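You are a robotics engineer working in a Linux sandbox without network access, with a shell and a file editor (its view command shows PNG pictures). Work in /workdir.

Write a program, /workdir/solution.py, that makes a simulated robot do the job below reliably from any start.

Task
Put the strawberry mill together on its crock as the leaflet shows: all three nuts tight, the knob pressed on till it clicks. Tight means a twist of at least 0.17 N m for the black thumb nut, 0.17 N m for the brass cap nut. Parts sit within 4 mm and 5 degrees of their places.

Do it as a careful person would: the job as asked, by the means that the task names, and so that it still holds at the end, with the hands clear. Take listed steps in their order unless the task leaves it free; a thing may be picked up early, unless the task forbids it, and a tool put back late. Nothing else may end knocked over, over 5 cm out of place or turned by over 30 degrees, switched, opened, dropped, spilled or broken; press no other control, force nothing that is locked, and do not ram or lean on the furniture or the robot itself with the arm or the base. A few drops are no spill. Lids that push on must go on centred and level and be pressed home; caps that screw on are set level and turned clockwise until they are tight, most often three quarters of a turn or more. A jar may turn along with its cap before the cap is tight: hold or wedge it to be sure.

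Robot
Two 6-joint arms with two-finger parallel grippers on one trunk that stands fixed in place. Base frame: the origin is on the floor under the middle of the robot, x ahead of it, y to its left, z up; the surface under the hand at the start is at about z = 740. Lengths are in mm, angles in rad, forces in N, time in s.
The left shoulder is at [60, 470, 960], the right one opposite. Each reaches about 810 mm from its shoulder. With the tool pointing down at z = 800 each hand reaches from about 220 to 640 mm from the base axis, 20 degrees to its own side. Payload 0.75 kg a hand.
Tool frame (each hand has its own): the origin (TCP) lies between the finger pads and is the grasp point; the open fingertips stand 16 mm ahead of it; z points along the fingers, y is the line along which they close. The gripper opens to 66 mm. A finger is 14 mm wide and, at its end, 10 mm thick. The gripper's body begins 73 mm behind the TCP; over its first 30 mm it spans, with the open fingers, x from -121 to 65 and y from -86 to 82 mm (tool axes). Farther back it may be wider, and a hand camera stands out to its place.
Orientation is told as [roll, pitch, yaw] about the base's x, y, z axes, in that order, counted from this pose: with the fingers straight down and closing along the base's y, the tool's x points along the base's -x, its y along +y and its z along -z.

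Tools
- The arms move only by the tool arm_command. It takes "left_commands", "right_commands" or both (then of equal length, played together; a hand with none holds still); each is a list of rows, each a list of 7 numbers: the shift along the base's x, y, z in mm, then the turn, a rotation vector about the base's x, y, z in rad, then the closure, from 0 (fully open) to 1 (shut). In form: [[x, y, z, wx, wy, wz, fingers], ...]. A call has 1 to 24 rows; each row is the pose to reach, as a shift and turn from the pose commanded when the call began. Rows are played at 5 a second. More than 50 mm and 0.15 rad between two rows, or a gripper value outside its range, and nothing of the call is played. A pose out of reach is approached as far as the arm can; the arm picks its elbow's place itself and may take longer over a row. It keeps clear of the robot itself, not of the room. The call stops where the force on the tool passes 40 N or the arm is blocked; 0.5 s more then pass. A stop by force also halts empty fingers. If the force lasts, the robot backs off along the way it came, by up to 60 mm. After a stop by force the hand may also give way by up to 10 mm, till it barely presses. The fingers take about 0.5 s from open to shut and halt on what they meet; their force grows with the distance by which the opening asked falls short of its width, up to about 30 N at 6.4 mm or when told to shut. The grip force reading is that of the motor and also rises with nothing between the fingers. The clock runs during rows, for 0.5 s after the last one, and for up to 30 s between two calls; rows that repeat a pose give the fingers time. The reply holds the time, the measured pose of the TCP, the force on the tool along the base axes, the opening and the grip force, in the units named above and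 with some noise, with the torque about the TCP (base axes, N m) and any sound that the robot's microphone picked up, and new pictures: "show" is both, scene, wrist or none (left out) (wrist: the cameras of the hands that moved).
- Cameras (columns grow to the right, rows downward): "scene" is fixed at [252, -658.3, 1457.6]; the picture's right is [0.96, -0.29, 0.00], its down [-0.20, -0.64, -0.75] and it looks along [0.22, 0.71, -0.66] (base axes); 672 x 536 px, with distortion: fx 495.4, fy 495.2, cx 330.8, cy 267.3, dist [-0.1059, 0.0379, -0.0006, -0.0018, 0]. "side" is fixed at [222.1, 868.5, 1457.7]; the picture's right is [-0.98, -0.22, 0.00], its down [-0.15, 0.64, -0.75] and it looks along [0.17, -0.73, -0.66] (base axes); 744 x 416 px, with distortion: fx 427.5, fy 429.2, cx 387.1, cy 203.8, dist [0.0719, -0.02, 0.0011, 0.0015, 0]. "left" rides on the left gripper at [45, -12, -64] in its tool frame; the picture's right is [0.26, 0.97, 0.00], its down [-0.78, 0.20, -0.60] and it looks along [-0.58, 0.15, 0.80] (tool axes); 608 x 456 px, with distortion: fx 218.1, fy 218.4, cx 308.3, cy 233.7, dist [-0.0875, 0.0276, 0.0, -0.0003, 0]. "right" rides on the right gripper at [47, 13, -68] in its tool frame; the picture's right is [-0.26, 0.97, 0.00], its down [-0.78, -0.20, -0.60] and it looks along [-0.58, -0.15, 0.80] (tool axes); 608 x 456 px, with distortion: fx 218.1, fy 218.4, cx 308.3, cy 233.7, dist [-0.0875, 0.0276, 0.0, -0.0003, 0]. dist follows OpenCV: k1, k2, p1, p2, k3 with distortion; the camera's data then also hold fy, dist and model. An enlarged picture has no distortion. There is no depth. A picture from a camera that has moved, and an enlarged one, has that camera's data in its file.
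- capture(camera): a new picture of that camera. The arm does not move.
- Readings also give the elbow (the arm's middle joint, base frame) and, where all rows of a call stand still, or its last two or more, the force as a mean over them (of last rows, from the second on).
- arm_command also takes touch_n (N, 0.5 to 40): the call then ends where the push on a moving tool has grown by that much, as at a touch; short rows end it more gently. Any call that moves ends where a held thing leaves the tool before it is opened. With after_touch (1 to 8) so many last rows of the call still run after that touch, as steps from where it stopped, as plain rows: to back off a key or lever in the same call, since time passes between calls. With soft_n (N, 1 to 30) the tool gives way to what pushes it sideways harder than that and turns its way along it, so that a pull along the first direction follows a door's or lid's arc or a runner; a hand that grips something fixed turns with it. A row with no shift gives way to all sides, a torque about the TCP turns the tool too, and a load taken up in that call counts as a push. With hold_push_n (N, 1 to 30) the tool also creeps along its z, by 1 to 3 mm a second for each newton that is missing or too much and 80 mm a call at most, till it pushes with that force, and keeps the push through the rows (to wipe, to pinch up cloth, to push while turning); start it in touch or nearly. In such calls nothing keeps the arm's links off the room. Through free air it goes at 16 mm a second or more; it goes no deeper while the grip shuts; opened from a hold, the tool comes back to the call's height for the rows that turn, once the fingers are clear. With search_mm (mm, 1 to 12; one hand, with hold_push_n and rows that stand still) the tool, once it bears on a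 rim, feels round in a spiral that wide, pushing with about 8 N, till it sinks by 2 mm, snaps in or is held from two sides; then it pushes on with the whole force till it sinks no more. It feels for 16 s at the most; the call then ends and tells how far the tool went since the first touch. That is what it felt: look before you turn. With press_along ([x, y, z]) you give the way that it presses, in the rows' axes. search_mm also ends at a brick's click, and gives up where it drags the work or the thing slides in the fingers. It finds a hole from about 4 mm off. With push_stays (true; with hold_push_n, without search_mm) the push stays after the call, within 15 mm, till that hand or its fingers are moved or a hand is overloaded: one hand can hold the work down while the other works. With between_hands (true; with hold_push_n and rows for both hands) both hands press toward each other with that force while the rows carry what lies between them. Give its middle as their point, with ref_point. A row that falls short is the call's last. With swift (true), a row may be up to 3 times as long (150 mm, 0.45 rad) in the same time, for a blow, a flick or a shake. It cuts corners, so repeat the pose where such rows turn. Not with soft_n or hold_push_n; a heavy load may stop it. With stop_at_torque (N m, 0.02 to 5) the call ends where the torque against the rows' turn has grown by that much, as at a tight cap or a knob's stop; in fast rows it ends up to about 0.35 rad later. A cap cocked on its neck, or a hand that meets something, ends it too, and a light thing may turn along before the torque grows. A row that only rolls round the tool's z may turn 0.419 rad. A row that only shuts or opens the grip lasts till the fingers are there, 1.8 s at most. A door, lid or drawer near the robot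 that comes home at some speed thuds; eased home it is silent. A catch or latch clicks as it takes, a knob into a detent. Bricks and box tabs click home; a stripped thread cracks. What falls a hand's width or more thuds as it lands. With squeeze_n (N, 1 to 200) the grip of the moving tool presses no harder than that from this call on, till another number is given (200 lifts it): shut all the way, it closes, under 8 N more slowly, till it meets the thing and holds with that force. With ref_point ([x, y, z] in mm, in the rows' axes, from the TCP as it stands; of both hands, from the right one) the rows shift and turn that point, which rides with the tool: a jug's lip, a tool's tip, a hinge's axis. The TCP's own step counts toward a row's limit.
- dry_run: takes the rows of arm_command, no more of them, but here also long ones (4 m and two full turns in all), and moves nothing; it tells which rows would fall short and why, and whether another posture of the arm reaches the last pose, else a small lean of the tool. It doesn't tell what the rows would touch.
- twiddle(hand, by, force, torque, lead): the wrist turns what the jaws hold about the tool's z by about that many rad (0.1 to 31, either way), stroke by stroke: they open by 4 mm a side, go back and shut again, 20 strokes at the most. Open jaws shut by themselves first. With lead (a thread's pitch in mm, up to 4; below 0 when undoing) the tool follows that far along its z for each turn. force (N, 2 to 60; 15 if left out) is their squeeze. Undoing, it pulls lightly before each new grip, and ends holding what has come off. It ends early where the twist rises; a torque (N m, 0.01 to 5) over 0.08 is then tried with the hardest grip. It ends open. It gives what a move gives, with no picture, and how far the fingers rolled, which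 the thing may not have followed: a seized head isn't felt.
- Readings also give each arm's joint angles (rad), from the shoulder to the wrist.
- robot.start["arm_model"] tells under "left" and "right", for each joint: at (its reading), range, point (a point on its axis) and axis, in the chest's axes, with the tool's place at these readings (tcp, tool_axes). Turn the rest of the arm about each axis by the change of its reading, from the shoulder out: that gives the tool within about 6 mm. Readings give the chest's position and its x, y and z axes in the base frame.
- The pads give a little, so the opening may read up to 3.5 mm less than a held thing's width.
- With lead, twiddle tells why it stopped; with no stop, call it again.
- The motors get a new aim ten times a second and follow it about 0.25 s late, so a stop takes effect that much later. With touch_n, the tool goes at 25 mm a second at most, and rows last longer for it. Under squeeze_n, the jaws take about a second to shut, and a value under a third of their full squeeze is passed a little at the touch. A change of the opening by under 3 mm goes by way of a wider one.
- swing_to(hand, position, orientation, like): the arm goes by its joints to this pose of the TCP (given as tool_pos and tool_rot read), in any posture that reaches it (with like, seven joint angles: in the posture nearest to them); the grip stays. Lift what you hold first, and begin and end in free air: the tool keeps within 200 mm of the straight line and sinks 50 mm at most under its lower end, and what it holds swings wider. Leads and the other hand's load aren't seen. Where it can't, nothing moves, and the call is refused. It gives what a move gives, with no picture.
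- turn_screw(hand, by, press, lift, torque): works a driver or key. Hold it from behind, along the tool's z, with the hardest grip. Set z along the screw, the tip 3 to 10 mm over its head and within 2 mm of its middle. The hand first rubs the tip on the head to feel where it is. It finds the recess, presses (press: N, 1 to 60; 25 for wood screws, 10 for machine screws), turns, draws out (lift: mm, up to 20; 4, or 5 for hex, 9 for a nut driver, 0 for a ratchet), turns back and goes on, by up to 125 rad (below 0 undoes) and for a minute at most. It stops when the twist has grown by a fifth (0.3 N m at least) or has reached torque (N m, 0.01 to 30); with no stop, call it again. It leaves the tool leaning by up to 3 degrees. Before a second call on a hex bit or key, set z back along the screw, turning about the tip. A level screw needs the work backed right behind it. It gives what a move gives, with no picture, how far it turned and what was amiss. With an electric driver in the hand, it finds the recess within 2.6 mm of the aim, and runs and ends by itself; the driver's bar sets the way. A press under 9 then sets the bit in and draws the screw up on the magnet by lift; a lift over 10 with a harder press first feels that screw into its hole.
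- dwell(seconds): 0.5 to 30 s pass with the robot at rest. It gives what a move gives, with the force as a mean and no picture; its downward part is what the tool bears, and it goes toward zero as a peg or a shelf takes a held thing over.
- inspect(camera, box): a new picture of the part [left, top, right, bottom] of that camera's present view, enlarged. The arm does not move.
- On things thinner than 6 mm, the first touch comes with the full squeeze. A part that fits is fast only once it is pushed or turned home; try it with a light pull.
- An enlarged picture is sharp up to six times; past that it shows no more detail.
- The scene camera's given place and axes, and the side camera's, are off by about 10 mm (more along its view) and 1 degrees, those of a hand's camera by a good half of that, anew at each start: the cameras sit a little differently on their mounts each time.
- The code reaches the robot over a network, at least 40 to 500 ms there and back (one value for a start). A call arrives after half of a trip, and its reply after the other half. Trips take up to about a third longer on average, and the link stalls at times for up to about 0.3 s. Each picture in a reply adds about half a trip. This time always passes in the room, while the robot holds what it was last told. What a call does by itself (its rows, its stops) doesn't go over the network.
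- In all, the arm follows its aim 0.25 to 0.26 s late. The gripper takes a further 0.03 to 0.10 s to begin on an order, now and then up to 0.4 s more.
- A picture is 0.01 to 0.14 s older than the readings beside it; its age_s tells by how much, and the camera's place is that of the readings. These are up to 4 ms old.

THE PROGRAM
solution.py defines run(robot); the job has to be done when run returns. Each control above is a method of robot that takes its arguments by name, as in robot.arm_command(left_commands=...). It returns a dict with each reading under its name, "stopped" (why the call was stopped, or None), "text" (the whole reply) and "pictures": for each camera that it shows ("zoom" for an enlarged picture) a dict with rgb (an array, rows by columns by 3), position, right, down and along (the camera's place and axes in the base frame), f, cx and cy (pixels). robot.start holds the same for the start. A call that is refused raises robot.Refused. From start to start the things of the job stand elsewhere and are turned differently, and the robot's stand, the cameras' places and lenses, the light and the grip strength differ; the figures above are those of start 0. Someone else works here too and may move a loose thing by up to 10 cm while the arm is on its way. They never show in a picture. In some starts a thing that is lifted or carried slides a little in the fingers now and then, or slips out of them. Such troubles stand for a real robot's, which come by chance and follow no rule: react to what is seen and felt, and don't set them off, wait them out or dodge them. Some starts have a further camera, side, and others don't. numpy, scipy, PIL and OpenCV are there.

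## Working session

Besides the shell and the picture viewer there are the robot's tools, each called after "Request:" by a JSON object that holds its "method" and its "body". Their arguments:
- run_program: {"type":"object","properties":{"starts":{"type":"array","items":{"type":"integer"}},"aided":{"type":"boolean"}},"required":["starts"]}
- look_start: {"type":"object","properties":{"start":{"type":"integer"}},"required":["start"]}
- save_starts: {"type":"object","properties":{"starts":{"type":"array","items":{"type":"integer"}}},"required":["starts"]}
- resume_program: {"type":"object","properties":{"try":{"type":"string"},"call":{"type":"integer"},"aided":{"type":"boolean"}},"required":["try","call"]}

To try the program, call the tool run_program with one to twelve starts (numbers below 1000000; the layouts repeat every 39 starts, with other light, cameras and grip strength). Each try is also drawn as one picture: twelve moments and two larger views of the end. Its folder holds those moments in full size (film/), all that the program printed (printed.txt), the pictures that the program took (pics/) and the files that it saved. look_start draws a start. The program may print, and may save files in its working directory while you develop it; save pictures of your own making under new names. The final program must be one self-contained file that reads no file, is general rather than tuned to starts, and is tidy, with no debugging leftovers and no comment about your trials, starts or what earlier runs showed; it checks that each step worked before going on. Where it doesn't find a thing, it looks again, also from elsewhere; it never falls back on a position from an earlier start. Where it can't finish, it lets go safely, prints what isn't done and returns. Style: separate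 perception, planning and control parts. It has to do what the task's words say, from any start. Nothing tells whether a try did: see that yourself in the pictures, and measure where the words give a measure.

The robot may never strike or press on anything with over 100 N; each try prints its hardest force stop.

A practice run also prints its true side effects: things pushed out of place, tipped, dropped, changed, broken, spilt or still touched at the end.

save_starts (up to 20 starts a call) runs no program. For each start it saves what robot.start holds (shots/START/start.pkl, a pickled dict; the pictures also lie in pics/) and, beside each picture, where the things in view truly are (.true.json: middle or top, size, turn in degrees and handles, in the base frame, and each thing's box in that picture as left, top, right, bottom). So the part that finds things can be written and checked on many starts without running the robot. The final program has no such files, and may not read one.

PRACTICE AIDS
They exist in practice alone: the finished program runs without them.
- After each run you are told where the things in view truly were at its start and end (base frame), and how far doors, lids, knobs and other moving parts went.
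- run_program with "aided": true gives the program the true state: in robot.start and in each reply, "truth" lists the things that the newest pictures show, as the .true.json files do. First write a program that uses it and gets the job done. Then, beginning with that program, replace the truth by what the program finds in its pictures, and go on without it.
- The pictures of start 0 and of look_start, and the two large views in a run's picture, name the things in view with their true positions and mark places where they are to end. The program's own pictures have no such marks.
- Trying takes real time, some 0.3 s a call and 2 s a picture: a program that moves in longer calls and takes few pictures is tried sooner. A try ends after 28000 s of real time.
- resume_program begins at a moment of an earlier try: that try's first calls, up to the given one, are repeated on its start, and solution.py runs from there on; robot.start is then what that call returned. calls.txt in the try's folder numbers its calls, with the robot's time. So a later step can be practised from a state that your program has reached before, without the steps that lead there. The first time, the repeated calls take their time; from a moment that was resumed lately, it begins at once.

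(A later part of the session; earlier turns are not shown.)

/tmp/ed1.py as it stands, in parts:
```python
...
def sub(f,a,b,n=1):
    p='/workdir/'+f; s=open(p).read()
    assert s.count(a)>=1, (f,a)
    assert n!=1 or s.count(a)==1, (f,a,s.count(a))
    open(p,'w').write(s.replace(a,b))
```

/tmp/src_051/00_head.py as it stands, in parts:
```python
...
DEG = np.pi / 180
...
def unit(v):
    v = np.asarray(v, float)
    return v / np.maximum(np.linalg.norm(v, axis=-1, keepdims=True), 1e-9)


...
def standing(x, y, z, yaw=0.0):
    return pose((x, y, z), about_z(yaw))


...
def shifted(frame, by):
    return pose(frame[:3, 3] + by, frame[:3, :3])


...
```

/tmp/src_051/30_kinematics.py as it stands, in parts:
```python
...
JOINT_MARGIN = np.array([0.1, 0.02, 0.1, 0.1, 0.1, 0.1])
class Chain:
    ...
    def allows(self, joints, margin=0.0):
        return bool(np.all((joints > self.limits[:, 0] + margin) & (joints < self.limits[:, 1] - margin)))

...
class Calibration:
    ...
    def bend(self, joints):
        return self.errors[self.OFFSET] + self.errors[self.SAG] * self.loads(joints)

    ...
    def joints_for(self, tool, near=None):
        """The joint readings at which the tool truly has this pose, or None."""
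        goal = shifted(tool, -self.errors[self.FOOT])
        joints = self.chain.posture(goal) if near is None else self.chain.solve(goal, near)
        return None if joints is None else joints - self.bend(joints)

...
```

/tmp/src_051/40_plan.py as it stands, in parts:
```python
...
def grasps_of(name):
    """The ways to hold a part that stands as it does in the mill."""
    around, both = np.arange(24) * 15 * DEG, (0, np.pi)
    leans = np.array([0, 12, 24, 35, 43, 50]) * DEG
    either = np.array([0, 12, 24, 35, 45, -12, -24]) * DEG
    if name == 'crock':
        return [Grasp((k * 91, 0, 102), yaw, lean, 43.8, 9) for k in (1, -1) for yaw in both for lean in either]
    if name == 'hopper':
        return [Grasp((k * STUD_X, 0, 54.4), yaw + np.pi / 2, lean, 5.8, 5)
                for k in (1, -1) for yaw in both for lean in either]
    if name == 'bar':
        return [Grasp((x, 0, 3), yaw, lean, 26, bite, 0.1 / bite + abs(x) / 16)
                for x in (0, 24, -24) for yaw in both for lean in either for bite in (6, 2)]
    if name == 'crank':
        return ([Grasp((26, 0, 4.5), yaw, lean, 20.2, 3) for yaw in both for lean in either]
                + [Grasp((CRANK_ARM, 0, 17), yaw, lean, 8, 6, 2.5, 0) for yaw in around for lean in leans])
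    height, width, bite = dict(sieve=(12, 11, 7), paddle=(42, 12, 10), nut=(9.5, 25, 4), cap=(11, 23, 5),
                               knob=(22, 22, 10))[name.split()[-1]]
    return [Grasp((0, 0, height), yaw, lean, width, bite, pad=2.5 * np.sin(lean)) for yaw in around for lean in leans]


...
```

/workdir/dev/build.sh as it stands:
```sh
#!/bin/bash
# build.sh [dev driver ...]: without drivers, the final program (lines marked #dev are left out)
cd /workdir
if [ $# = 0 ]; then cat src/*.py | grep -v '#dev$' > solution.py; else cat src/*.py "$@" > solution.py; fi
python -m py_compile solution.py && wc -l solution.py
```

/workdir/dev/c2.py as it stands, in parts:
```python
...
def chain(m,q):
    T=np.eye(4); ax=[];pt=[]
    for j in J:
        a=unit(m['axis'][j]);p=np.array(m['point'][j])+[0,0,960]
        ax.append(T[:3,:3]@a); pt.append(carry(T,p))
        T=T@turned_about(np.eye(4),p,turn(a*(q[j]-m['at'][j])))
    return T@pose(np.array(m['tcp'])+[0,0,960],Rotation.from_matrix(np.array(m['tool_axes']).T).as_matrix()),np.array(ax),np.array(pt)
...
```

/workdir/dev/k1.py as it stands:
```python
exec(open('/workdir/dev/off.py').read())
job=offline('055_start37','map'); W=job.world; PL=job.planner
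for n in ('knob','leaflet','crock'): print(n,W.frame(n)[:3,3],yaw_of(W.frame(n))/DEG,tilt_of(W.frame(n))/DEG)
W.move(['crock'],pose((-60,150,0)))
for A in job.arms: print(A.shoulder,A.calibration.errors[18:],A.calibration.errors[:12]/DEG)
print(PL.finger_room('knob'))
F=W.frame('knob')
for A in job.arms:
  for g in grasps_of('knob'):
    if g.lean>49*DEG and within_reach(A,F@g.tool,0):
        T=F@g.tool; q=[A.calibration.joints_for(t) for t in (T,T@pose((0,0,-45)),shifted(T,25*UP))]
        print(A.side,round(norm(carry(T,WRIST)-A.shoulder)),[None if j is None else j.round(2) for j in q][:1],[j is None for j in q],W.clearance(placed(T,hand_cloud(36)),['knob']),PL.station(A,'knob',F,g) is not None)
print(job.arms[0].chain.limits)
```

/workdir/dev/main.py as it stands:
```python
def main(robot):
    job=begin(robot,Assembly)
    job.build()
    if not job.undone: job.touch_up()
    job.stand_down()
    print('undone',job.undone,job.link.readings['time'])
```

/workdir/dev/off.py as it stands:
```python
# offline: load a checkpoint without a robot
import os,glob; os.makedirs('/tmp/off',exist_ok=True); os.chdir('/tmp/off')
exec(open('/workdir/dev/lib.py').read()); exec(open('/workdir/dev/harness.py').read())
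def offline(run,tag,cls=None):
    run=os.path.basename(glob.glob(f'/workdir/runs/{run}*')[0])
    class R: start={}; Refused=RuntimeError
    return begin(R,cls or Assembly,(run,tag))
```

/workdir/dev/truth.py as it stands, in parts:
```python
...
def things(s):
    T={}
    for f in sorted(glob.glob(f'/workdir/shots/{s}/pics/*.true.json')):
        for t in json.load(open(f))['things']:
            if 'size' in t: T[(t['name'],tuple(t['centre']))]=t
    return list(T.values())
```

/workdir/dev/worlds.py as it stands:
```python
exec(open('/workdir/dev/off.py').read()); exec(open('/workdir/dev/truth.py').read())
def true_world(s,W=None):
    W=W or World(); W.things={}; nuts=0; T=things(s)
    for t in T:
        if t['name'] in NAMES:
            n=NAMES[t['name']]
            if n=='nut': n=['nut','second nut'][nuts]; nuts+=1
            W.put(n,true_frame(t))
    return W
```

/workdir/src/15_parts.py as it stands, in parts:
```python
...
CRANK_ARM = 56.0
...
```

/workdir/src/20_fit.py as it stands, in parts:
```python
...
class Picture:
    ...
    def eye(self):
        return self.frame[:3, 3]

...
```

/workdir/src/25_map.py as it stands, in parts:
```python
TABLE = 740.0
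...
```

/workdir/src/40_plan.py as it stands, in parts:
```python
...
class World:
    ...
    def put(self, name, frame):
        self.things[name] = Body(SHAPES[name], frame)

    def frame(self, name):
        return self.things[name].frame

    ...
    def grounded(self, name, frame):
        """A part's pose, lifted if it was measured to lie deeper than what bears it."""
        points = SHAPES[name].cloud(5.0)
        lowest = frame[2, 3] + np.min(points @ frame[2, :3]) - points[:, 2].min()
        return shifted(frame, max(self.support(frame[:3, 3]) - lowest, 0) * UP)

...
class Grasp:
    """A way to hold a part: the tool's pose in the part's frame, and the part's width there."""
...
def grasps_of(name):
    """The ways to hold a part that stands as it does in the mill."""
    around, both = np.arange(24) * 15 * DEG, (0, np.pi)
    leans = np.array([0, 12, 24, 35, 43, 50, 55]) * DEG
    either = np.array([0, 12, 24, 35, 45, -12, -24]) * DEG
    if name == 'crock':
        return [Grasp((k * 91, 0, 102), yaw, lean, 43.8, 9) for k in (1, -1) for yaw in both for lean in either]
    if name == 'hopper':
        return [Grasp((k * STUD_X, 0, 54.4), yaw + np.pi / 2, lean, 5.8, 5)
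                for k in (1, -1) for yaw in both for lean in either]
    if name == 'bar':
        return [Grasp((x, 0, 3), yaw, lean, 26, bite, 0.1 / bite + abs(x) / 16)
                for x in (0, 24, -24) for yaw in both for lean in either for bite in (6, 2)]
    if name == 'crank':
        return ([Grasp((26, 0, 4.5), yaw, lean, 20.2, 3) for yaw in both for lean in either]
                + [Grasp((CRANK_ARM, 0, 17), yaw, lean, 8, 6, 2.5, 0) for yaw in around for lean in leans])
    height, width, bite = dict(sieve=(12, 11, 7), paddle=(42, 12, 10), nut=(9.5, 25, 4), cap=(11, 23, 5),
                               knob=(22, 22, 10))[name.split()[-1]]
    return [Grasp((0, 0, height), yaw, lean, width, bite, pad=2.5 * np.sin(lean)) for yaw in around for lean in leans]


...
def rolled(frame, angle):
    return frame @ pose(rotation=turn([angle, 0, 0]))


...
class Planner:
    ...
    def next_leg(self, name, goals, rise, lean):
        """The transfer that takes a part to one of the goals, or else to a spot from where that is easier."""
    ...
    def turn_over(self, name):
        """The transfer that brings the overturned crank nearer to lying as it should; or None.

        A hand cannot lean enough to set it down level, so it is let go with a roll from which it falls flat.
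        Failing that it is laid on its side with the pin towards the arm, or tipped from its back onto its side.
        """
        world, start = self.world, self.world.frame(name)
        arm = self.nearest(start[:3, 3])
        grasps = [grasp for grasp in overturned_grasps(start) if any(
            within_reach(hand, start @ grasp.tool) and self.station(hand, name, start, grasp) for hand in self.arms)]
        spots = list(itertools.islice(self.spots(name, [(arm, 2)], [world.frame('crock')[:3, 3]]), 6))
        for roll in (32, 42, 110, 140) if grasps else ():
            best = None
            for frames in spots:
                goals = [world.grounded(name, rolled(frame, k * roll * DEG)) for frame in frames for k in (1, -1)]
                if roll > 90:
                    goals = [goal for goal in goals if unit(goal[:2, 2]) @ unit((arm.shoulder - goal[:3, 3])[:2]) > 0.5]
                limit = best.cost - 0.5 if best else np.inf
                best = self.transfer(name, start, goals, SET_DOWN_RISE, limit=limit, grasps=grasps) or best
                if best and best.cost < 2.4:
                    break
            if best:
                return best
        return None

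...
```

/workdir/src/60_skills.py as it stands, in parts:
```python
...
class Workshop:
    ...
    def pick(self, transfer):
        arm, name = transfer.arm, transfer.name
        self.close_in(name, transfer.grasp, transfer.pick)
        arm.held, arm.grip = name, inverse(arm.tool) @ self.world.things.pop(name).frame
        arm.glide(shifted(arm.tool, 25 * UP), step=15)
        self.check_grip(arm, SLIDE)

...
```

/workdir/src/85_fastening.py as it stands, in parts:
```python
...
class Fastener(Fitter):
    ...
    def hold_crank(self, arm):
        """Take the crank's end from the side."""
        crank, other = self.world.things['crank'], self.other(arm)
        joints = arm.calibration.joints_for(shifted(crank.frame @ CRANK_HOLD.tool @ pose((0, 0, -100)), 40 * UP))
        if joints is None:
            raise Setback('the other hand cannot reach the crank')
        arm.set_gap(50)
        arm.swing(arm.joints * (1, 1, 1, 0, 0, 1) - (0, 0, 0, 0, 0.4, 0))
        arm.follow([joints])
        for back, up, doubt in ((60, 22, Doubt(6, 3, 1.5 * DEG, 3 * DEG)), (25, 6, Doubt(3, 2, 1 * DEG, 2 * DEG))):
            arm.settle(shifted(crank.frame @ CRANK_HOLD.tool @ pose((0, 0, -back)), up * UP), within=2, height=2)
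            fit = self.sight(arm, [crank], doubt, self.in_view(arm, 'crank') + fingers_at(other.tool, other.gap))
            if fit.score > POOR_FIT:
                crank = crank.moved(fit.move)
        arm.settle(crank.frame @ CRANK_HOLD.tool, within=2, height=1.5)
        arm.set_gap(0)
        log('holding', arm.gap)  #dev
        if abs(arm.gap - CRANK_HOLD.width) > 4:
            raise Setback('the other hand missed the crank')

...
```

```bash
cd /workdir && dev/build.sh dev/harness.py dev/main.py && timeout 500 python dev/k1.py 2>&1 | tail -30; nproc
```

```text
3373 solution.py
knob [631.28   6.11 739.68] -9.599878227820861 0.0
leaflet [720.  10. 740.] 6.0 0.0
crock [443.86  28.16 740.03] 8.435076261339 0.0
[ 60.  469.9 960.3] [1.64 2.   1.67] [-1.41  0.38 -0.19  3.49  0.28 -1.04  0.   -0.2  -0.19  0.19  0.06  0.  ]
[  60.  -470.1  960.3] [-1.64 -2.    1.26] [ 0.27 -0.04  0.01  0.07 -2.39 -0.38  0.    0.13 -0.03  1.04  0.81  0.  ]
-1.0
left 590 [None] [True, False, True] 12.05964810868852 False
left 581 [None] [True, False, False] 6.608651121297839 False
left 583 [None] [True, False, False] 12.05964810868852 False
left 574 [None] [True, True, False] 6.608651121297839 False
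left 589 [None] [True, False, False] 12.05964810868852 False
left 580 [None] [True, False, False] 6.608651121297839 False
right 594 [None] [True, False, True] 6.608651121297839 False
right 591 [None] [True, False, True] 12.05964810868852 False
right 582 [None] [True, True, False] 6.608651121297839 False
right 594 [None] [True, False, True] 12.05964810868852 False
right 585 [None] [True, False, True] 6.608651121297839 False
[[-3.05  3.05]
 [-1.82  1.22]
 [ 0.03  3.11]
 [-3.05  3.05]
 [-1.83  2.2 ]
 [-3.05  3.05]]
2
```

```bash
cd /workdir && cat src/30_kinematics.py; cat src/50_arm.py
```

```text
# =============================================================================
# The arms' kinematics, and their calibration from pictures
# =============================================================================

WRIST = (0, 0, -200.0)  # in the tool's frame
ARM_STRETCH = 596.0     # the most that is asked between shoulder and wrist
JOINT_MARGIN = np.array([0.1, 0.02, 0.1, 0.1, 0.1, 0.1])


class Chain:
    """An arm's six joints, as the robot describes them."""

    def __init__(self, model, chest):
        self.used = [i for i, axis in enumerate(model['axis']) if norm(axis) > 0.5]
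        self.axes = unit(np.array(model['axis'])[self.used]) @ chest[:3, :3].T
        self.points = carry(chest, np.array(model['point'])[self.used])
        self.rest = np.array(model['at'])[self.used]
        self.limits = np.array(model['range'])[self.used]
        self.tool = chest @ pose(model['tcp'], Rotation.from_matrix(np.transpose(model['tool_axes'])).as_matrix())
        self.shoulder = self.points[1]
        self.roll_sign = -np.sign(self.axes[5] @ self.tool[:3, 2])

    def forward(self, joints):
        """The tool's pose, and each joint's axis and a point on it."""
        rotation, shift, axes, points = np.eye(3), np.zeros(3), [], []
        for axis, point, angle in zip(self.axes, self.points, joints - self.rest):
            axes.append(rotation @ axis)
            points.append(rotation @ point + shift)
            rotation = rotation @ turn(axis * angle)
            shift = points[-1] - rotation @ point
        return pose(shift, rotation) @ self.tool, np.array(axes), np.array(points)

    def jacobian(self, joints, centre):
        _, axes, points = self.forward(joints)
        return np.c_[np.cross(axes, centre - points), axes].T

    def allows(self, joints, margin=0.0):
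        return bool(np.all((joints > self.limits[:, 0] + margin) & (joints < self.limits[:, 1] - margin)))

    def solve(self, goal, joints):
        """The joint angles near the given ones that put the tool at goal, or None."""
        for _ in range(30):
            tool, axes, points = self.forward(joints)
            error = difference(tool, goal, tool[:3, 3])
            if norm(error * (1, 1, 1, 200, 200, 200)) < 0.01:
                return joints
            step = np.linalg.lstsq(np.c_[np.cross(axes, tool[:3, 3] - points), axes].T, error, rcond=1e-7)[0]
            joints = joints + step * min(1.0, 0.4 / np.abs(step).max())
        return None

    def posture(self, goal):
        """Joint angles for a tool pose with the elbow up, or None.

        The wrist is bent down, or up where the tool is nearly level.
        """
        wrist = carry(goal, WRIST) - self.shoulder
        if norm(wrist) > ARM_STRETCH or norm(wrist[:2]) < 120:
            return None
        way = 1 if goal[2, 2] < -0.35 else -1
        bend = 2 * np.arccos(norm(wrist) / 606)
        rise = np.arcsin(wrist[2] / norm(wrist))
        joints = np.array([bearing(wrist) * self.axes[0, 2], 1.375 - rise - bend / 2, 0.196 + bend, 0, way, 0])
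        tool, axes, _ = self.forward(joints)
        forearm = axes[3] * np.sign(axes[3] @ wrist)
        joints[4] = way * np.arccos(np.clip(forearm @ goal[:3, 2], -1, 1))
        joints[3] = turn_of(turn_between(axes[4], way * np.cross(forearm, goal[:3, 2]))) @ axes[3]
        tool, axes, _ = self.forward(joints)
        joints[5] = turn_of(goal @ inverse(tool)) @ axes[5]
        joints = self.solve(goal, joints)
        if joints is None or way * joints[4] < 0.15 or abs(joints[3]) > 2.0:
            return None
        return joints if self.allows(joints, JOINT_MARGIN) else None


class Calibration:
    """Where an arm's tool and camera truly are when its motors report a pose.

    The errors are: offset and sag of each joint, the camera's place on its
    mount (shift and turn, in the tool's axes) and the shift of the arm's foot.
    """
    OFFSET, SAG, MOUNT, FOOT = slice(0, 6), slice(6, 12), slice(12, 18), slice(18, 21)
    SPREAD = np.r_[np.array([1, 1, 1, 3, 3, 3, 0.01, 0.5, 0.5, 2, 2, 0.01]) * DEG,
                   12, 12, 12, [0.5 * DEG] * 3, 4, 4, 4]

    def __init__(self, chain):
        self.chain = chain
        self.errors = np.zeros(len(self.SPREAD))
        self.expected, self.firmness = self.errors.copy(), np.diag(self.SPREAD ** -2)
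        self.told_mounts = []

    def note_mount(self, read_tool, told_camera):
        self.told_mounts.append(inverse(read_tool) @ told_camera)
        mounts = np.array(self.told_mounts)
        self.told_mount = pose(mounts[:, :3, 3].mean(0), Rotation.from_matrix(mounts[:, :3, :3]).mean().as_matrix())

    @property
    def mount(self):
        """The camera's pose in the tool's frame."""
        return move_about(self.told_mount[:3, 3], self.errors[self.MOUNT]) @ self.told_mount

    def loads(self, joints):
        """How hard the hand's weight bears on each joint, about 1 at the most."""
        tool, axes, points = self.chain.forward(joints)
        levers = tool[:3, 3] - 120 * tool[:3, 2] - points
        return np.sum(np.cross(levers, -UP) * axes, 1) / (500, 500, 300, 200, 200, 200)

    def bend(self, joints):
        return self.errors[self.OFFSET] + self.errors[self.SAG] * self.loads(joints)

    def tool(self, joints):
        return shifted(self.chain.forward(joints + self.bend(joints))[0], self.errors[self.FOOT])

    def joints_for(self, tool, near=None):
        """The joint readings at which the tool truly has this pose, or None."""
        goal = shifted(tool, -self.errors[self.FOOT])
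        joints = self.chain.posture(goal) if near is None else self.chain.solve(goal, near)
        return None if joints is None else joints - self.bend(joints)

    def sensitivity(self, joints, centre):
        """How a thing seen at centre seems to move with each of the errors."""
        tool = self.tool(joints)
        axes, eye = tool[:3, :3], carry(tool, self.mount[:3, 3])
        jacobian = self.chain.jacobian(joints + self.bend(joints), centre - self.errors[self.FOOT])
        return np.hstack([jacobian, jacobian * self.loads(joints), np.vstack([axes, 0 * axes]),
                          np.vstack([-skew(centre - eye) @ axes, axes]), np.eye(6, 3)])


# =============================================================================
# Control
# =============================================================================

class Setback(Exception):
    """A step did not go as planned."""


STIFFNESS = np.array([43, 265, 227, 10.4, 37, 10.4])        # of the joints, N m per rad
DROOP = np.array([0, 22, 11, 0, 0, 0]) * 1e-3               # how far each joint hangs below its aim
LEAST_STEP = np.array([0.3, 1.5, 1.5, 0.6, 0.3, 0.8]) * 1e-3
FAST, SLOW = dict(step=120, sweep=0.4, swift=True), dict(step=18, sweep=0.06)     # paces at which the hand rolls
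TOUCH = 13.0            # an upward force that the joints' friction does not explain
BEARING = 4.0           # the least upward force that is read when a lowered part has come to rest


class Friction:
    """How far each joint's aim must lead for it to move, learnt by a Kalman filter as the arm moves."""
    USUAL = np.array([4.5, 13, 5, 2.5, 1.5, 4.5]) * 1e-3
    SCATTER = np.array([0.8, 3, 4, 1, 4, 1]) * 1e-3

    def __init__(self):
        self.band = self.USUAL.copy()
        self.lead = np.zeros(6)
        self.doubt = np.array([np.diag([0.01, band / 3]) ** 2 for band in self.band])

    def forget(self):
        self.lead = np.zeros(6)
        self.doubt[:, 0, 0] += 0.02 ** 2

    def learn(self, last_leg, travel):
        """Take in a move through free air."""
        self.doubt[:, 0, 0] += (0.1 * self.SCATTER + 8 * travel * self.SCATTER) ** 2
        self.doubt[:, 1, 1] += (0.02 * self.band) ** 2
        for k in range(6):
            slid = abs(last_leg[k]) > 1.5 * self.SCATTER[k]
            if slid or abs(self.lead[k]) > self.band[k]:
                way = np.array([1, np.sign(last_leg[k] if slid else self.lead[k])])
                gain = self.doubt[k] @ way / (way @ self.doubt[k] @ way + self.SCATTER[k] ** 2)
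                offset, wider = gain * (self.lead[k] - way[1] * self.band[k])
                self.lead[k] -= offset
                self.band[k] = np.clip(self.band[k] + wider, 0.4 * self.USUAL[k], 2.2 * self.USUAL[k])
                self.doubt[k] -= np.outer(gain, way @ self.doubt[k])


class Link:
    """The robot, and its latest readings."""

    def __init__(self, robot):
        self.robot = robot
        self.readings = dict(robot.start)
        self.clicked = False    # whether a catch was heard since this was last cleared

    def call(self, control, **arguments):
        try:
            reply = getattr(self.robot, control)(**arguments)
        except self.robot.Refused as refusal:
            raise Setback(f'the robot refused a move ({refusal})') from refusal
        self.readings.update(reply)
        heard = str(reply.get('heard'))
        self.clicked = self.clicked or 'click' in heard or 'snap' in heard
        return reply


class Arm:
    """One arm, moved joint by joint so that friction and softness are allowed for."""

    def __init__(self, link, side):
        self.link, self.side = link, side
        start = link.robot.start
        chest = pose(start['chest position'], Rotation.from_matrix(np.transpose(start['chest axes'])).as_matrix())
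        self.chain = Chain(start['arm_model'][side], chest)
        self.calibration = Calibration(self.chain)
        self.lens = Picture(start['pictures'][side])
        self.calibration.note_mount(self.read_tool, self.lens.told)
        self.shoulder = self.chain.shoulder
        self.friction = Friction()
        self.idle_torques = [0.11]          # what rolling the open hand has taken, in N m
        self.closure = 0.0
        self.clear_view = None              # the pixels that the open fingers leave free
        self.held, self.grip = None, None   # the part in the fingers, and its pose in the tool's frame
        self.joints = self.reading('joint angles')[self.chain.used]
        self.take_readings()

    def reading(self, name):
        return np.array(self.link.readings[f'{self.side}_{name}'])

    @property
    def read_tool(self):
        rotation = Rotation.from_euler('xyz', self.reading('tool_rot')).as_matrix()
        return pose(self.reading('tool_pos'), rotation @ FINGERS_DOWN)

    @property
    def tool(self):
        return self.calibration.tool(self.joints)

    @property
    def gap(self):
        return float(self.reading('finger_gap'))

    @property
    def load(self):
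        """The pose of the held part."""
        return self.tool @ self.grip

    @property
    def roll(self):
        """The last joint's angle, counted anticlockwise as the hand's camera sees it."""
        return float(self.chain.roll_sign * self.joints[5])

    @property
    def twist(self):
        """The clockwise torque that the upright hand gives beyond its wrist's friction, in N m."""
        return float(self.reading('ft_torque')[2] - np.median(self.idle_torques))

    def take_readings(self, read_tool=None):
        coarse = self.reading('joint angles')[self.chain.used]
        exact = self.chain.solve(self.read_tool if read_tool is None else read_tool, coarse)
        joints = coarse if exact is None else exact
        self.friction.lead = self.friction.lead + self.joints - joints
        self.joints = joints

    def lens_at(self, tool):
        """The hand's camera at a pose of the tool, to tell what it would see."""
        self.lens.frame = tool @ self.calibration.mount
        return self.lens

    def photograph(self, points=None):
        """A picture from the hand's camera, enlarged to some points if they are given."""
        if points is None:
            picture = Picture(self.link.call('capture', camera=self.side)['pictures'][self.side])
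        else:
            size = np.array([self.lens.width, self.lens.height])
            pixels = np.clip(self.lens_at(self.tool).project(points), 0, size)
            half = np.maximum(np.ptp(pixels, axis=0) / 2 + 6, size / 12)
            middle = np.clip((pixels.min(0) + pixels.max(0)) / 2, size / 12, size - size / 12)
            box = [int(v) for v in np.r_[np.maximum(middle - half, 0), np.minimum(middle + half, size)]]
            picture = Picture(self.link.call('inspect', camera=self.side, box=box)['pictures']['zoom'])
        self.calibration.note_mount(self.read_tool, picture.told)
        self.take_readings(picture.told @ inverse(self.calibration.told_mount))
        picture.side, picture.joints, picture.frame = self.side, self.joints, self.tool @ self.calibration.mount
        return picture

    def send(self, changes, free=True, step=40.0, sweep=0.135, **options):
        """Change the joints' aims by each of the given amounts in turn; True unless the robot stopped.

        A row moves the tool by step mm and turns it by sweep at the most, and the motion starts and ends gently.
        """
        start, before = self.joints - DROOP + self.friction.lead, self.joints
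        corners = start + np.vstack([np.zeros(6), changes])
        path = np.vstack([corners[:1]] + [np.linspace(a, b, int(np.abs(a - b).max() / 0.05) + 2)[1:]
                                          for a, b in zip(corners, corners[1:])])
        frames = [self.chain.forward(joints)[0] for joints in path]
        legs = [difference(a, b, a[:3, 3]) for a, b in zip(frames, frames[1:])]
        covered = np.cumsum([0] + [max(norm(d[:3]), norm(d[3:]) * step / sweep, 1e-6) for d in legs])
        marks = [0.0]
        while marks[-1] < covered[-1]:
            marks.append(marks[-1] + min(step, 10 + 0.8 * marks[-1], 1.5 + 0.55 * (covered[-1] - marks[-1])))
        aims = [self.chain.forward(interpolated(mark, covered, path))[0] for mark in marks]
        for first in range(0, len(aims) - 1, 24):
            base = aims[first]
            rows = [[*map(float, difference(base, aim, base[:3, 3])), self.closure]
                    for aim in aims[first + 1:first + 25]]
            reply = self.link.call('arm_command', **{f'{self.side}_commands': rows}, **options)
            if reply['stopped']:
                break
        self.take_readings()
        moved = self.joints - before
        self.friction.lead = self.friction.lead + changes[-1]
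        if reply['stopped']:
            self.friction.forget()
            if self.held and 'left the tool' in reply['stopped']:
                raise Setback(f'the {self.held} slipped out of the fingers')
        elif free:
            last_leg = moved if len(changes) == 1 else moved - changes[-2] + np.sign(moved) * self.friction.band
            self.friction.learn(last_leg, np.abs(moved[:5]).max())
        return not reply['stopped']

    def follow(self, waypoints, force=None, **options):
        """Go through some joint readings, with the aims leading by the friction's band and by a force at the end."""
        changes, last = [], self.joints
        for joints in waypoints:
            effort = np.zeros(6) if force is None or joints is not waypoints[-1] else self.lead_for(force)
            way = joints - last + effort
            lead = np.sign(way) * self.friction.band * (np.abs(way) > LEAST_STEP)
            changes.append(joints - self.joints + effort + lead - self.friction.lead)
            last = joints
        return self.send(changes, **options)

    def line(self, goal, start=None):
        """Joint readings along the straight way to a tool pose, or None."""
        tool, joints = (self.tool, self.joints) if start is None else (start, self.calibration.joints_for(start))
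        waypoints = []
        way = difference(tool, goal, tool[:3, 3])
        count = int(max(norm(way[:3]) / 30, norm(way[3:]) / 0.12)) + 1
        for k in range(count):
            joints = self.calibration.joints_for(move_about(tool[:3, 3], way * (k + 1) / count) @ tool, joints)
            if joints is None or not self.chain.allows(joints):
                return None
            waypoints.append(joints)
        return waypoints

    def glide(self, goal, **options):
        waypoints = self.line(goal)
        return waypoints is not None and self.follow(waypoints, **options)

    def settle(self, goal, point=(0, 0, 12.0), within=0.4, height=1.5, tries=8):
        """Bring the tool to a pose, and a point that rides with it very near its place.

        The big joints stick, so the wrist alone makes up the last millimetres.
        """
        for _ in range(tries):
            tool = self.tool
            centre = carry(tool, point)
            error = difference(tool, goal, centre)
            if norm(carry(goal, WRIST)[:2] - carry(tool, WRIST)[:2]) > 2.5 + within or abs(error[2]) > height:
                if not self.glide(goal, step=15) or self.reading('contact_force')[2] > TOUCH:
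                    raise Setback('the hand cannot get to its place')
            elif norm(error[:2]) > within or abs(error[5]) > 0.2 * DEG + within / 100:
                weights = np.array([1, 1, 0.2, 10, 10, 100])
                jacobian = self.chain.jacobian(self.joints, centre)[:, 3:] * weights[:, None]
                change = np.linalg.solve(jacobian.T @ jacobian + 10 ** 2 * np.eye(3), jacobian.T @ (error * weights))
                self.follow([self.joints + np.r_[0, 0, 0, change]])
            else:
                return True
        return False

    def lead_for(self, force):
        """How far the aims must run ahead of the joints for the tool to push with a force."""
        return self.chain.jacobian(self.joints, self.tool[:3, 3])[:3].T @ force / 1000 / STIFFNESS

    def ease(self):
        """Stop pushing on whatever the tool touches."""
        return self.follow([self.joints], free=False, step=10)

    def roll_by(self, angle, **options):
        """Turn the last joint's aim alone; whatever push the other joints give stays."""
        done = self.send([np.eye(6)[5] * self.chain.roll_sign * angle], free=False, **options)
        if done and self.closure < 1 and abs(angle) > 1:
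            self.idle_torques.append(abs(self.reading('ft_torque')[2]))
        return done

    def roll_to(self, angle, **options):
        return self.roll_by(angle - self.roll - self.chain.roll_sign * self.friction.lead[5], **options)

    def swing(self, joints):
        """Let the robot take the arm to some joint readings, even through the straight wrist."""
        tool, like = self.chain.forward(joints)[0], self.reading('joint angles')
        like[self.chain.used] = joints
        angles = Rotation.from_matrix(tool[:3, :3] @ FINGERS_DOWN).as_euler('xyz')
        reply = self.link.call('swing_to', hand=self.side, position=tool[:3, 3].tolist(), orientation=angles.tolist(),
                               like=like.tolist())
        self.take_readings()
        self.friction.forget()
        return not reply['stopped']

    def set_gap(self, gap, **options):
        self.closure = float(np.clip(1 - gap / FULL_GAP, 0, 1))
        self.send([np.zeros(6)], free=False, **options)
```

```bash
cd /workdir && cat > /tmp/e1.py <<'EOF'
exec(open('/tmp/ed1.py').read())
sub('src/40_plan.py',"""    leans = np.array([0, 12, 24, 35, 43, 50, 55]) * DEG""","""    leans = np.array([0, 12, 24, 35, 43, 50]) * DEG""")
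sub('src/40_plan.py',"""    return [Grasp((0, 0, height), yaw, lean, width, bite, pad=2.5 * np.sin(lean)) for yaw in around for lean in leans]
""","""    grasps = [Grasp((0, 0, height), yaw, lean, width, bite, pad=2.5 * np.sin(lean)) for yaw in around for lean in leans]
    if name == 'knob':
        # At full stretch the fingertips can still take it by its head.
        grasps += [Grasp((0, 0, 26), yaw, lean * DEG, width, 5, 1.0, 2.0) for yaw in around for lean in (50, 55, 60)]
    return grasps
""")
EOF
python /tmp/e1.py && dev/build.sh dev/harness.py dev/main.py && cat >> dev/k1.py <<'EOF'
job.mill=['crock']
for n in ('hopper','sieve','paddle','bar','nut','second nut','cap','crank'): W.things.pop(n,None)
W.put('crock',standing(335,200,TABLE,0.3))
for dx in (0,4,8,12):
    W.put('knob',shifted(F,(dx,0,0)))
    T=PL.next_leg('knob',[standing(335,200,860,k*15*DEG) for k in range(24)],62,0)
    print(dx,T and (T.arm.side,T.cost,T.grasp.lean/DEG,T.goal[:3,3],T.arm.calibration.joints_for(T.pick.tool)))
EOF
timeout 500 python dev/k1.py 2>&1 | tail -40 | cut -c1-150
```

```text
3377 solution.py
leaflet [720.  10. 740.] 6.0 0.0
crock [443.86  28.16 740.03] 8.435076261339 0.0
[ 60.  469.9 960.3] [1.64 2.   1.67] [-1.41  0.38 -0.19  3.49  0.28 -1.04  0.   -0.2  -0.19  0.19  0.06  0.  ]
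[  60.  -470.1  960.3] [-1.64 -2.    1.26] [ 0.27 -0.04  0.01  0.07 -2.39 -0.38  0.    0.13 -0.03  1.04  0.81  0.  ]
7.0
left 590 [None] [True, False, True] 12.05964810868852 False
left 583 [None] [True, False, False] 12.05964810868852 False
left 589 [None] [True, False, False] 12.05964810868852 False
left 591 [None] [True, False, True] 6.880165169523821 False
left 593 [None] [True, False, True] 6.880165169523821 False
left 586 [None] [True, False, False] 20.0 False
left 576 [array([ 0.63,  1.19,  0.83,  0.9 ,  0.34, -1.12])] [False, False, False] 15.608651121297726 True
left 569 [array([ 0.62,  1.18,  0.9 ,  1.36,  0.3 , -1.58])] [False, False, False] 6.880165169523821 False
left 578 [array([ 0.71,  1.17,  0.81, -0.04,  0.29, -0.01])] [False, False, False] 20.0 True
left 568 [None] [True, True, False] 15.608651121297726 False
left 561 [None] [True, True, True] 5.845578146238523 False
left 585 [None] [True, False, False] 20.0 False
left 575 [array([ 0.79,  1.19,  0.83, -1.02,  0.33,  1.14])] [False, False, False] 15.608651121297726 True
left 568 [array([ 0.79,  1.18,  0.91, -1.49,  0.29,  1.62])] [False, False, False] 6.880165169523821 True
right 591 [None] [True, False, True] 12.05964810868852 False
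right 594 [None] [True, False, True] 12.05964810868852 False
right 589 [None] [True, False, True] 15.608651121297726 False
right 582 [None] [True, False, False] 6.880165169523821 False
right 587 [None] [True, False, False] 20.0 False
right 577 [None] [True, True, False] 15.608651121297726 False
right 569 [None] [True, True, True] 6.880165169523821 False
right 589 [None] [True, False, True] 20.0 False
right 580 [None] [True, False, False] 15.608651121297726 False
right 572 [None] [True, False, False] 6.880165169523821 False
right 591 [None] [True, False, True] 6.880165169523821 False
[[-3.05  3.05]
 [-1.82  1.22]
 [ 0.03  3.11]
 [-3.05  3.05]
 [-1.83  2.2 ]
 [-3.05  3.05]]
0 ('left', np.float64(4.749839008917592), 50.0, array([350., 580., 740.]), array([ 0.71,  1.17,  0.81, -0.04,  0.29, -0.01]))
4 ('left', np.float64(4.970141301715536), 50.0, array([350., 580., 740.]), array([ 0.7 ,  1.19,  0.77, -0.03,  0.31, -0.02]))
8 None
12 None
```

```bash
cd /workdir && grep -n "posture(" src/*.py && cat > /tmp/e1.py <<'EOF'
exec(open('/tmp/ed1.py').read())
sub('src/30_kinematics.py',"""        if joints is None or way * joints[4] < 0.15 or abs(joints[3]) > 2.0:
            return None
        return joints if self.allows(joints, JOINT_MARGIN) else None
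""","""        return None if joints is None or way * joints[4] < 0.15 or abs(joints[3]) > 2.0 else joints
""")
sub('src/30_kinematics.py',"""        return None if joints is None else joints - self.bend(joints)
""","""        if joints is None:
            return None
        joints = joints - self.bend(joints)
        return joints if near is not None or self.chain.allows(joints, JOINT_MARGIN) else None
""")
sub('src/30_kinematics.py',"[0.1, 0.02, 0.1, 0.1, 0.1, 0.1]","[0.1, 0.012, 0.1, 0.1, 0.1, 0.1]")
EOF
python /tmp/e1.py && dev/build.sh dev/harness.py dev/main.py && timeout 500 python dev/k1.py 2>&1 | tail -4 | cut -c1-150
```

```text
src/30_kinematics.py:53:    def posture(self, goal):
src/30_kinematics.py:118:        joints = self.chain.posture(goal) if near is None else self.chain.solve(goal, near)
3378 solution.py
0 ('left', np.float64(4.749839008917592), 50.0, array([350., 580., 740.]), array([ 0.71,  1.17,  0.81, -0.04,  0.29, -0.01]))
4 ('left', np.float64(4.970141301715536), 50.0, array([350., 580., 740.]), array([ 0.7 ,  1.19,  0.77, -0.03,  0.31, -0.02]))
8 ('left', np.float64(5.209457695169853), 50.0, array([350., 580., 740.]), array([ 0.7 ,  1.21,  0.73, -0.02,  0.33, -0.03]))
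12 None
```

```bash
cd /workdir && cat dev/p2.py | head -40; (timeout 400 python dev/k5.py 1 14 > /tmp/k5a.txt 2>&1 & timeout 400 python dev/k5.py 2 14 > /tmp/k5b.txt 2>&1; wait); cut -c1-260 /tmp/k5a.txt /tmp/k5b.txt
```

```text
exec(open('/workdir/dev/worlds.py').read())
job=offline('048_start55','hop'); W=job.world; PL=job.planner
for A in job.arms: A.calibration.errors[:]=0
def log(*a): pass
ORDER=list(SEATS); OUT=[]
def at(A,tool): A.joints=A.calibration.joints_for(tool)
def rest(A):
    o=0.1*np.sign(A.shoulder[1]); at(A,pose(A.shoulder + 260 * heading(o) + 50 * UP, pointing(o, 0.1)))
def pick(T):
    A=T.arm; rest(A); job.link.readings[A.side+'_finger_gap']=T.pick.opening
    OUT.append(f'{T.name[:3]}:{A.side[0]}{T.grasp.lean/DEG:.0f}/{T.cost:.1f}'+'!in'*(PL.route(A,T.pick.above) is None))
    W.things.pop(T.name); at(A,shifted(T.pick.tool,25*UP)); A.held=T.name; A.grip=inverse(T.grasp.tool); job.link.readings[A.side+'_finger_gap']=T.grasp.width
def travel(A,goal):
    if PL.route(A,goal) is None: OUT.append('!out')
def shift(T): pick(T); travel(T.arm,shifted(T.goal,25*UP)@T.grasp.tool); T.arm.held=None; W.put(T.name,T.goal)
def drag(T): W.move(job.mill,T.goal@inverse(W.frame('crock'))); OUT.append(f'->{T.goal[:2,3].round().astype(int).tolist()}{yaw_of(T.goal)/DEG:.0f}')
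def nudge(T): OUT.append(f'nudge:{T.name[:3]}{T.grasp.lean/DEG:.0f}'); W.put(T.name,T.goal)
job.nudge=nudge
job.pick,job.travel,job.shift,job.drag=pick,travel,shift,drag
def layout(s,meddle=None):
    global rng; rng=np.random.default_rng(s+100*int(os.environ.get('SEED',0)))
    true_world(s,W); W.clutter=np.zeros((0,2)); t=time.process_time(); job.mill=['crock']; job.undone=list(ORDER); OUT.clear()
    if 'right tray' not in W.things: return
    x=W.frame('right tray')[0,3]; fx=250 if x<470 else 300 if x<520 else 335 if x<570 else 400
    fx=round(x-205 if x<590 else 400,-1); W.table=np.array([[-1,0,fx],[0,-1,W.frame('right tray')[1,3]-200],[0,1,-800.],[1,0,-1000]])
    for n in ORDER:
        C=W.frame('crock'); OUT.append('|')
        try:
            if n not in W.things: raise Setback('unseen')
            if n=='hopper' or PL.awkwardness(C[:2,3],yaw_of(C),[n])>3.5: job.arrange()
            if meddle: meddle(n)
            T=job.fetch(n); T.arm.held=None; W.put(n,job.seats(n)[0] if n=='hopper' else T.goal)
        except Setback as e: pickle.dump((n,{k:b.frame for k,b in W.things.items()},W.table,list(job.mill),list(job.undone)),open(f'/tmp/dead_{s}_{n[:3]}_{os.environ.get("SEED",0)}.pkl','wb')); OUT.append(f'!!{n} {e}'); W.put(n,job.seats(n)[0])
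        job.mill.append(n); job.undone.remove(n)
        if n=='cap':
            A=PL.nearest(W.frame('cap')[:3,3]); bar=W.frame('bar'); y=yaw_of(bar)+np.pi*(bar[:3,0]@(A.shoulder-bar[:3,3])<0); W.put('crank',standing(*W.frame('crank')[:3,3],y))
    print(s,*OUT,'t%.0f'%(time.process_time()-t),flush=True)
rng=np.random.default_rng(int(os.environ.get('SEED',0)))
def beside_mill(n):
    if n in ('second nut','crank','knob','paddle'):
38 [ 426. -448.] tilt 110 room 19: ['cra:r10/0.9'] w8 ->42 lean 58 t8
19 [ 432. -216.] tilt 163 room 0: ['cra:r5/1.3'] w20.2 ->140 lean 41 ['cra:r20/1.7'] w8 ->32 lean 58 t5
16 [ 398. -102.] tilt 110 room 75: ['cra:r20/1.7'] w8 ->32 lean 58 t2
29 [ 429. -382.] tilt 110 room 18: ['cra:r20/2.6'] w8 ->32 lean 58 t7
17 [464.  -9.] tilt 110 room 46: NONE t0
29 [ 376. -403.] tilt 110 room 10: ['cra:r20/1.1'] w8 ->32 lean 58 t2
28 [ 522. -107.] tilt 110 room 43: NONE t0
20 [529. -71.] tilt 110 room 132: ['cra:r10/1.8'] w8 ->42 lean 58 t3
35 [ 474. -235.] tilt 163 room 3: ['cra:r5/1.2'] w20.2 ->140 lean 41 ['cra:r20/1.7'] w8 ->32 lean 58 t4
10 [ 547. -102.] tilt 163 room 45: ['cra:r17/1.4'] w20.2 ->140 lean 40 ['cra:r23/1.1'] w8 ->110 lean 23 ['cra:r23/1.1'] w8 ->110 lean 23 t12
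5 [ 323. -249.] tilt 110 room 10: ['cra:r20/2.6'] w8 ->32 lean 58 t4
31 [607. -55.] tilt 110 room 23: ['cra:r48/3.1'] w8 ->110 lean 48 ['cra:r23/1.1'] w8 ->110 lean 23 ['cra:r20/1.4'] w8 ->32 lean 58 t12
16 [ 581. -145.] tilt 110 room 86: ['cra:r23/2.1'] w8 ->110 lean 23 ['cra:r23/1.3'] w8 ->110 lean 23 ['cra:r23/1.3'] w8 ->110 lean 23 t12
9 [ 613. -131.] tilt 110 room 18: ['cra:r20/1.9'] w8 ->110 lean 20 ['cra:r20/2.6'] w8 ->32 lean 58 t7
38 [ 426. -448.] tilt 110 room 19: ['cra:r10/0.9'] w8 ->42 lean 58 t8
10 [ 634. -108.] tilt 110 room 3: NONE t0
28 [345. -55.] tilt 110 room 73: ['cra:r20/1.3'] w8 ->32 lean 58 t2
36 [518. -82.] tilt 110 room 16: ['cra:r23/2.0'] w8 ->110 lean 23 ['cra:r31/2.0'] w8 ->110 lean 31 ['cra:r20/1.5'] w8 ->32 lean 58 t8
33 [ 480. -376.] tilt 110 room 13: ['cra:r10/0.9'] w8 ->42 lean 58 t4
27 [452. -49.] tilt 110 room 86: NONE t0
1 [ 509. -112.] tilt 163 room 39: ['cra:r7/1.5'] w20.2 ->140 lean 46 ['cra:r31/1.7'] w8 ->110 lean 31 ['cra:r31/1.7'] w8 ->110 lean 31 t11
15 [ 449. -246.] tilt 110 room 4: ['cra:r31/2.7'] w8 ->110 lean 31 ['cra:r23/0.8'] w8 ->110 lean 23 ['cra:r23/0.8'] w8 ->110 lean 23 t6
7 [473. -17.] tilt 163 room 61: ['cra:r17/1.3'] w20.2 ->140 lean 40 ['cra:r20/1.3'] w8 ->110 lean 20 ['cra:r20/1.7'] w8 ->32 lean 58 t11
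19 [ 348. -210.] tilt 110 room 19: ['cra:r20/1.8'] w8 ->32 lean 58 t3
26 [624. -99.] tilt 110 room 79: NONE t1
2 [ 411. -145.] tilt 110 room 5: ['cra:r20/1.4'] w8 ->32 lean 58 t2
38 [ 361. -406.] tilt 110 room 5: ['cra:r31/1.7'] w8 ->110 lean 31 ['cra:r31/2.0'] w8 ->110 lean 31 ['cra:r20/1.5'] w8 ->32 lean 58 t9
18 [ 558. -126.] tilt 163 room 0: NONE t0
```

```bash
cd /workdir && cat > /tmp/e1.py <<'EOF'
exec(open('/tmp/ed1.py').read())
sub('src/40_plan.py',"""        Failing that it is laid on its side with the pin towards the arm, or tipped from its back onto its side.
""","""        Failing that it is laid on its side where the pin can be taken, or tipped from its back onto its side.
""")
sub('src/40_plan.py',"""        for roll in (32, 42, 110, 140) if grasps else ():
            best = None
            for frames in spots:
                goals = [world.grounded(name, rolled(frame, k * roll * DEG)) for frame in frames for k in (1, -1)]
                if roll > 90:
                    goals = [goal for goal in goals if unit(goal[:2, 2]) @ unit((arm.shoulder - goal[:3, 3])[:2]) > 0.5]
""","""
        def handy(frame, side):
            hold = Grasp((CRANK_ARM, 0, 13.5), side * 90 * DEG, 90 * DEG, 8, 4, pad=0)
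            station = self.station(arm, name, rolled(frame, side * 110 * DEG), hold)
            return station and station.cost < 2

        for roll in (32, 42, 110, 140) if grasps else ():
            best = None
            for frames in spots:
                goals = [world.grounded(name, rolled(frame, side * roll * DEG)) for frame in frames for side in (1, -1)
                         if roll < 90 or handy(frame, side)]
""")
sub('src/40_plan.py',"[world.frame('crock')[:3, 3]]), 6))","[world.frame('crock')[:3, 3]]), 12))")
EOF
python /tmp/e1.py && dev/build.sh dev/harness.py dev/main.py && cat > /tmp/t.py <<'EOF'
exec(open('/workdir/dev/lib.py').read())
np.set_printoptions(precision=2,suppress=True)
for side in (1,-1):
    for y in (1,-1):
        h=Grasp((CRANK_ARM, 0, 13.5), y * 90 * DEG, 90 * DEG, 8, 4, pad=0)
        print(side,y,(rolled(np.eye(4),side*110*DEG)@h.tool)[:3,2])
EOF
python /tmp/t.py
```

```text
3383 solution.py
1 1 [ 0.   -0.34  0.94]
1 -1 [ 0.    0.34 -0.94]
-1 1 [ 0.   -0.34 -0.94]
-1 -1 [0.   0.34 0.94]
```

```bash
cd /workdir && sed -i 's/hold = Grasp((CRANK_ARM, 0, 13.5), side \* 90 \* DEG/hold = Grasp((CRANK_ARM, 0, 13.5), -side * 90 * DEG/' src/40_plan.py && dev/build.sh dev/harness.py dev/main.py && (timeout 500 python dev/k5.py 1 14 > /tmp/k5a.txt 2>&1 & timeout 500 python dev/k5.py 2 14 > /tmp/k5b.txt 2>&1; wait); cut -c1-260 /tmp/k5a.txt /tmp/k5b.txt
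```

```text
3383 solution.py
38 [ 426. -448.] tilt 110 room 19: ['cra:r10/0.9'] w8 ->42 lean 58 t11
19 [ 432. -216.] tilt 163 room 0: ['cra:r5/1.3'] w20.2 ->140 lean 41 ['cra:r20/1.7'] w8 ->32 lean 58 t12
16 [ 398. -102.] tilt 110 room 75: ['cra:r20/1.7'] w8 ->32 lean 58 t2
29 [ 429. -382.] tilt 110 room 18: ['cra:r20/2.6'] w8 ->32 lean 58 t9
17 [464.  -9.] tilt 110 room 46: NONE t0
29 [ 376. -403.] tilt 110 room 10: ['cra:r20/1.1'] w8 ->32 lean 58 t2
28 [ 522. -107.] tilt 110 room 43: NONE t0
20 [529. -71.] tilt 110 room 132: ['cra:r10/1.8'] w8 ->42 lean 58 t5
35 [ 474. -235.] tilt 163 room 3: ['cra:r5/1.2'] w20.2 ->140 lean 41 ['cra:r20/1.7'] w8 ->32 lean 58 t10
10 [ 547. -102.] tilt 163 room 45: ['cra:r17/1.6'] w20.2 ->140 lean 40 ['cra:r20/1.4'] w8 ->32 lean 58 t8
5 [ 323. -249.] tilt 110 room 10: ['cra:r20/2.6'] w8 ->32 lean 58 t5
31 [607. -55.] tilt 110 room 23: ['cra:r48/2.5'] w8 ->110 lean 48 ['cra:r20/1.1'] w8 ->32 lean 58 t6
16 [ 581. -145.] tilt 110 room 86: ['cra:r31/1.2'] w8 ->110 lean 31 ['cra:r20/1.3'] w8 ->32 lean 58 t5
9 [ 613. -131.] tilt 110 room 18: ['cra:r23/0.7'] w8 ->110 lean 23 ['cra:r20/2.8'] w8 ->32 lean 58 t16
38 [ 426. -448.] tilt 110 room 19: ['cra:r10/0.9'] w8 ->42 lean 58 t12
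10 [ 634. -108.] tilt 110 room 3: NONE t0
28 [345. -55.] tilt 110 room 73: ['cra:r20/1.3'] w8 ->32 lean 58 t2
36 [518. -82.] tilt 110 room 16: ['cra:r23/1.0'] w8 ->110 lean 23 ['cra:r20/1.1'] w8 ->32 lean 58 t6
33 [ 480. -376.] tilt 110 room 13: ['cra:r10/0.9'] w8 ->42 lean 58 t6
27 [452. -49.] tilt 110 room 86: ['cra:l40/2.0'] w8 ->110 lean 40 ['cra:r20/1.2'] w8 ->32 lean 58 t4
1 [ 509. -112.] tilt 163 room 39: ['cra:r7/1.5'] w20.2 ->140 lean 46 ['cra:r20/2.2'] w8 ->32 lean 58 t7
15 [ 449. -246.] tilt 110 room 4: ['cra:r31/2.5'] w8 ->110 lean 31 ['cra:r20/2.2'] w8 ->32 lean 58 t6
7 [473. -17.] tilt 163 room 61: ['cra:r17/1.4'] w20.2 ->140 lean 40 ['cra:r20/2.1'] w8 ->32 lean 58 t9
19 [ 348. -210.] tilt 110 room 19: ['cra:r20/1.8'] w8 ->32 lean 58 t3
26 [624. -99.] tilt 110 room 79: ['cra:r40/1.8'] w8 ->110 lean 40 ['cra:r20/1.4'] w8 ->32 lean 58 t4
2 [ 411. -145.] tilt 110 room 5: ['cra:r20/1.4'] w8 ->32 lean 58 t2
38 [ 361. -406.] tilt 110 room 5: ['cra:r23/1.2'] w8 ->110 lean 23 ['cra:r20/1.1'] w8 ->32 lean 58 t7
18 [ 558. -126.] tilt 163 room 0: ['cra:r17/1.4'] w20.2 ->140 lean 40 ['cra:r20/2.7'] w8 ->32 lean 58 t6
```

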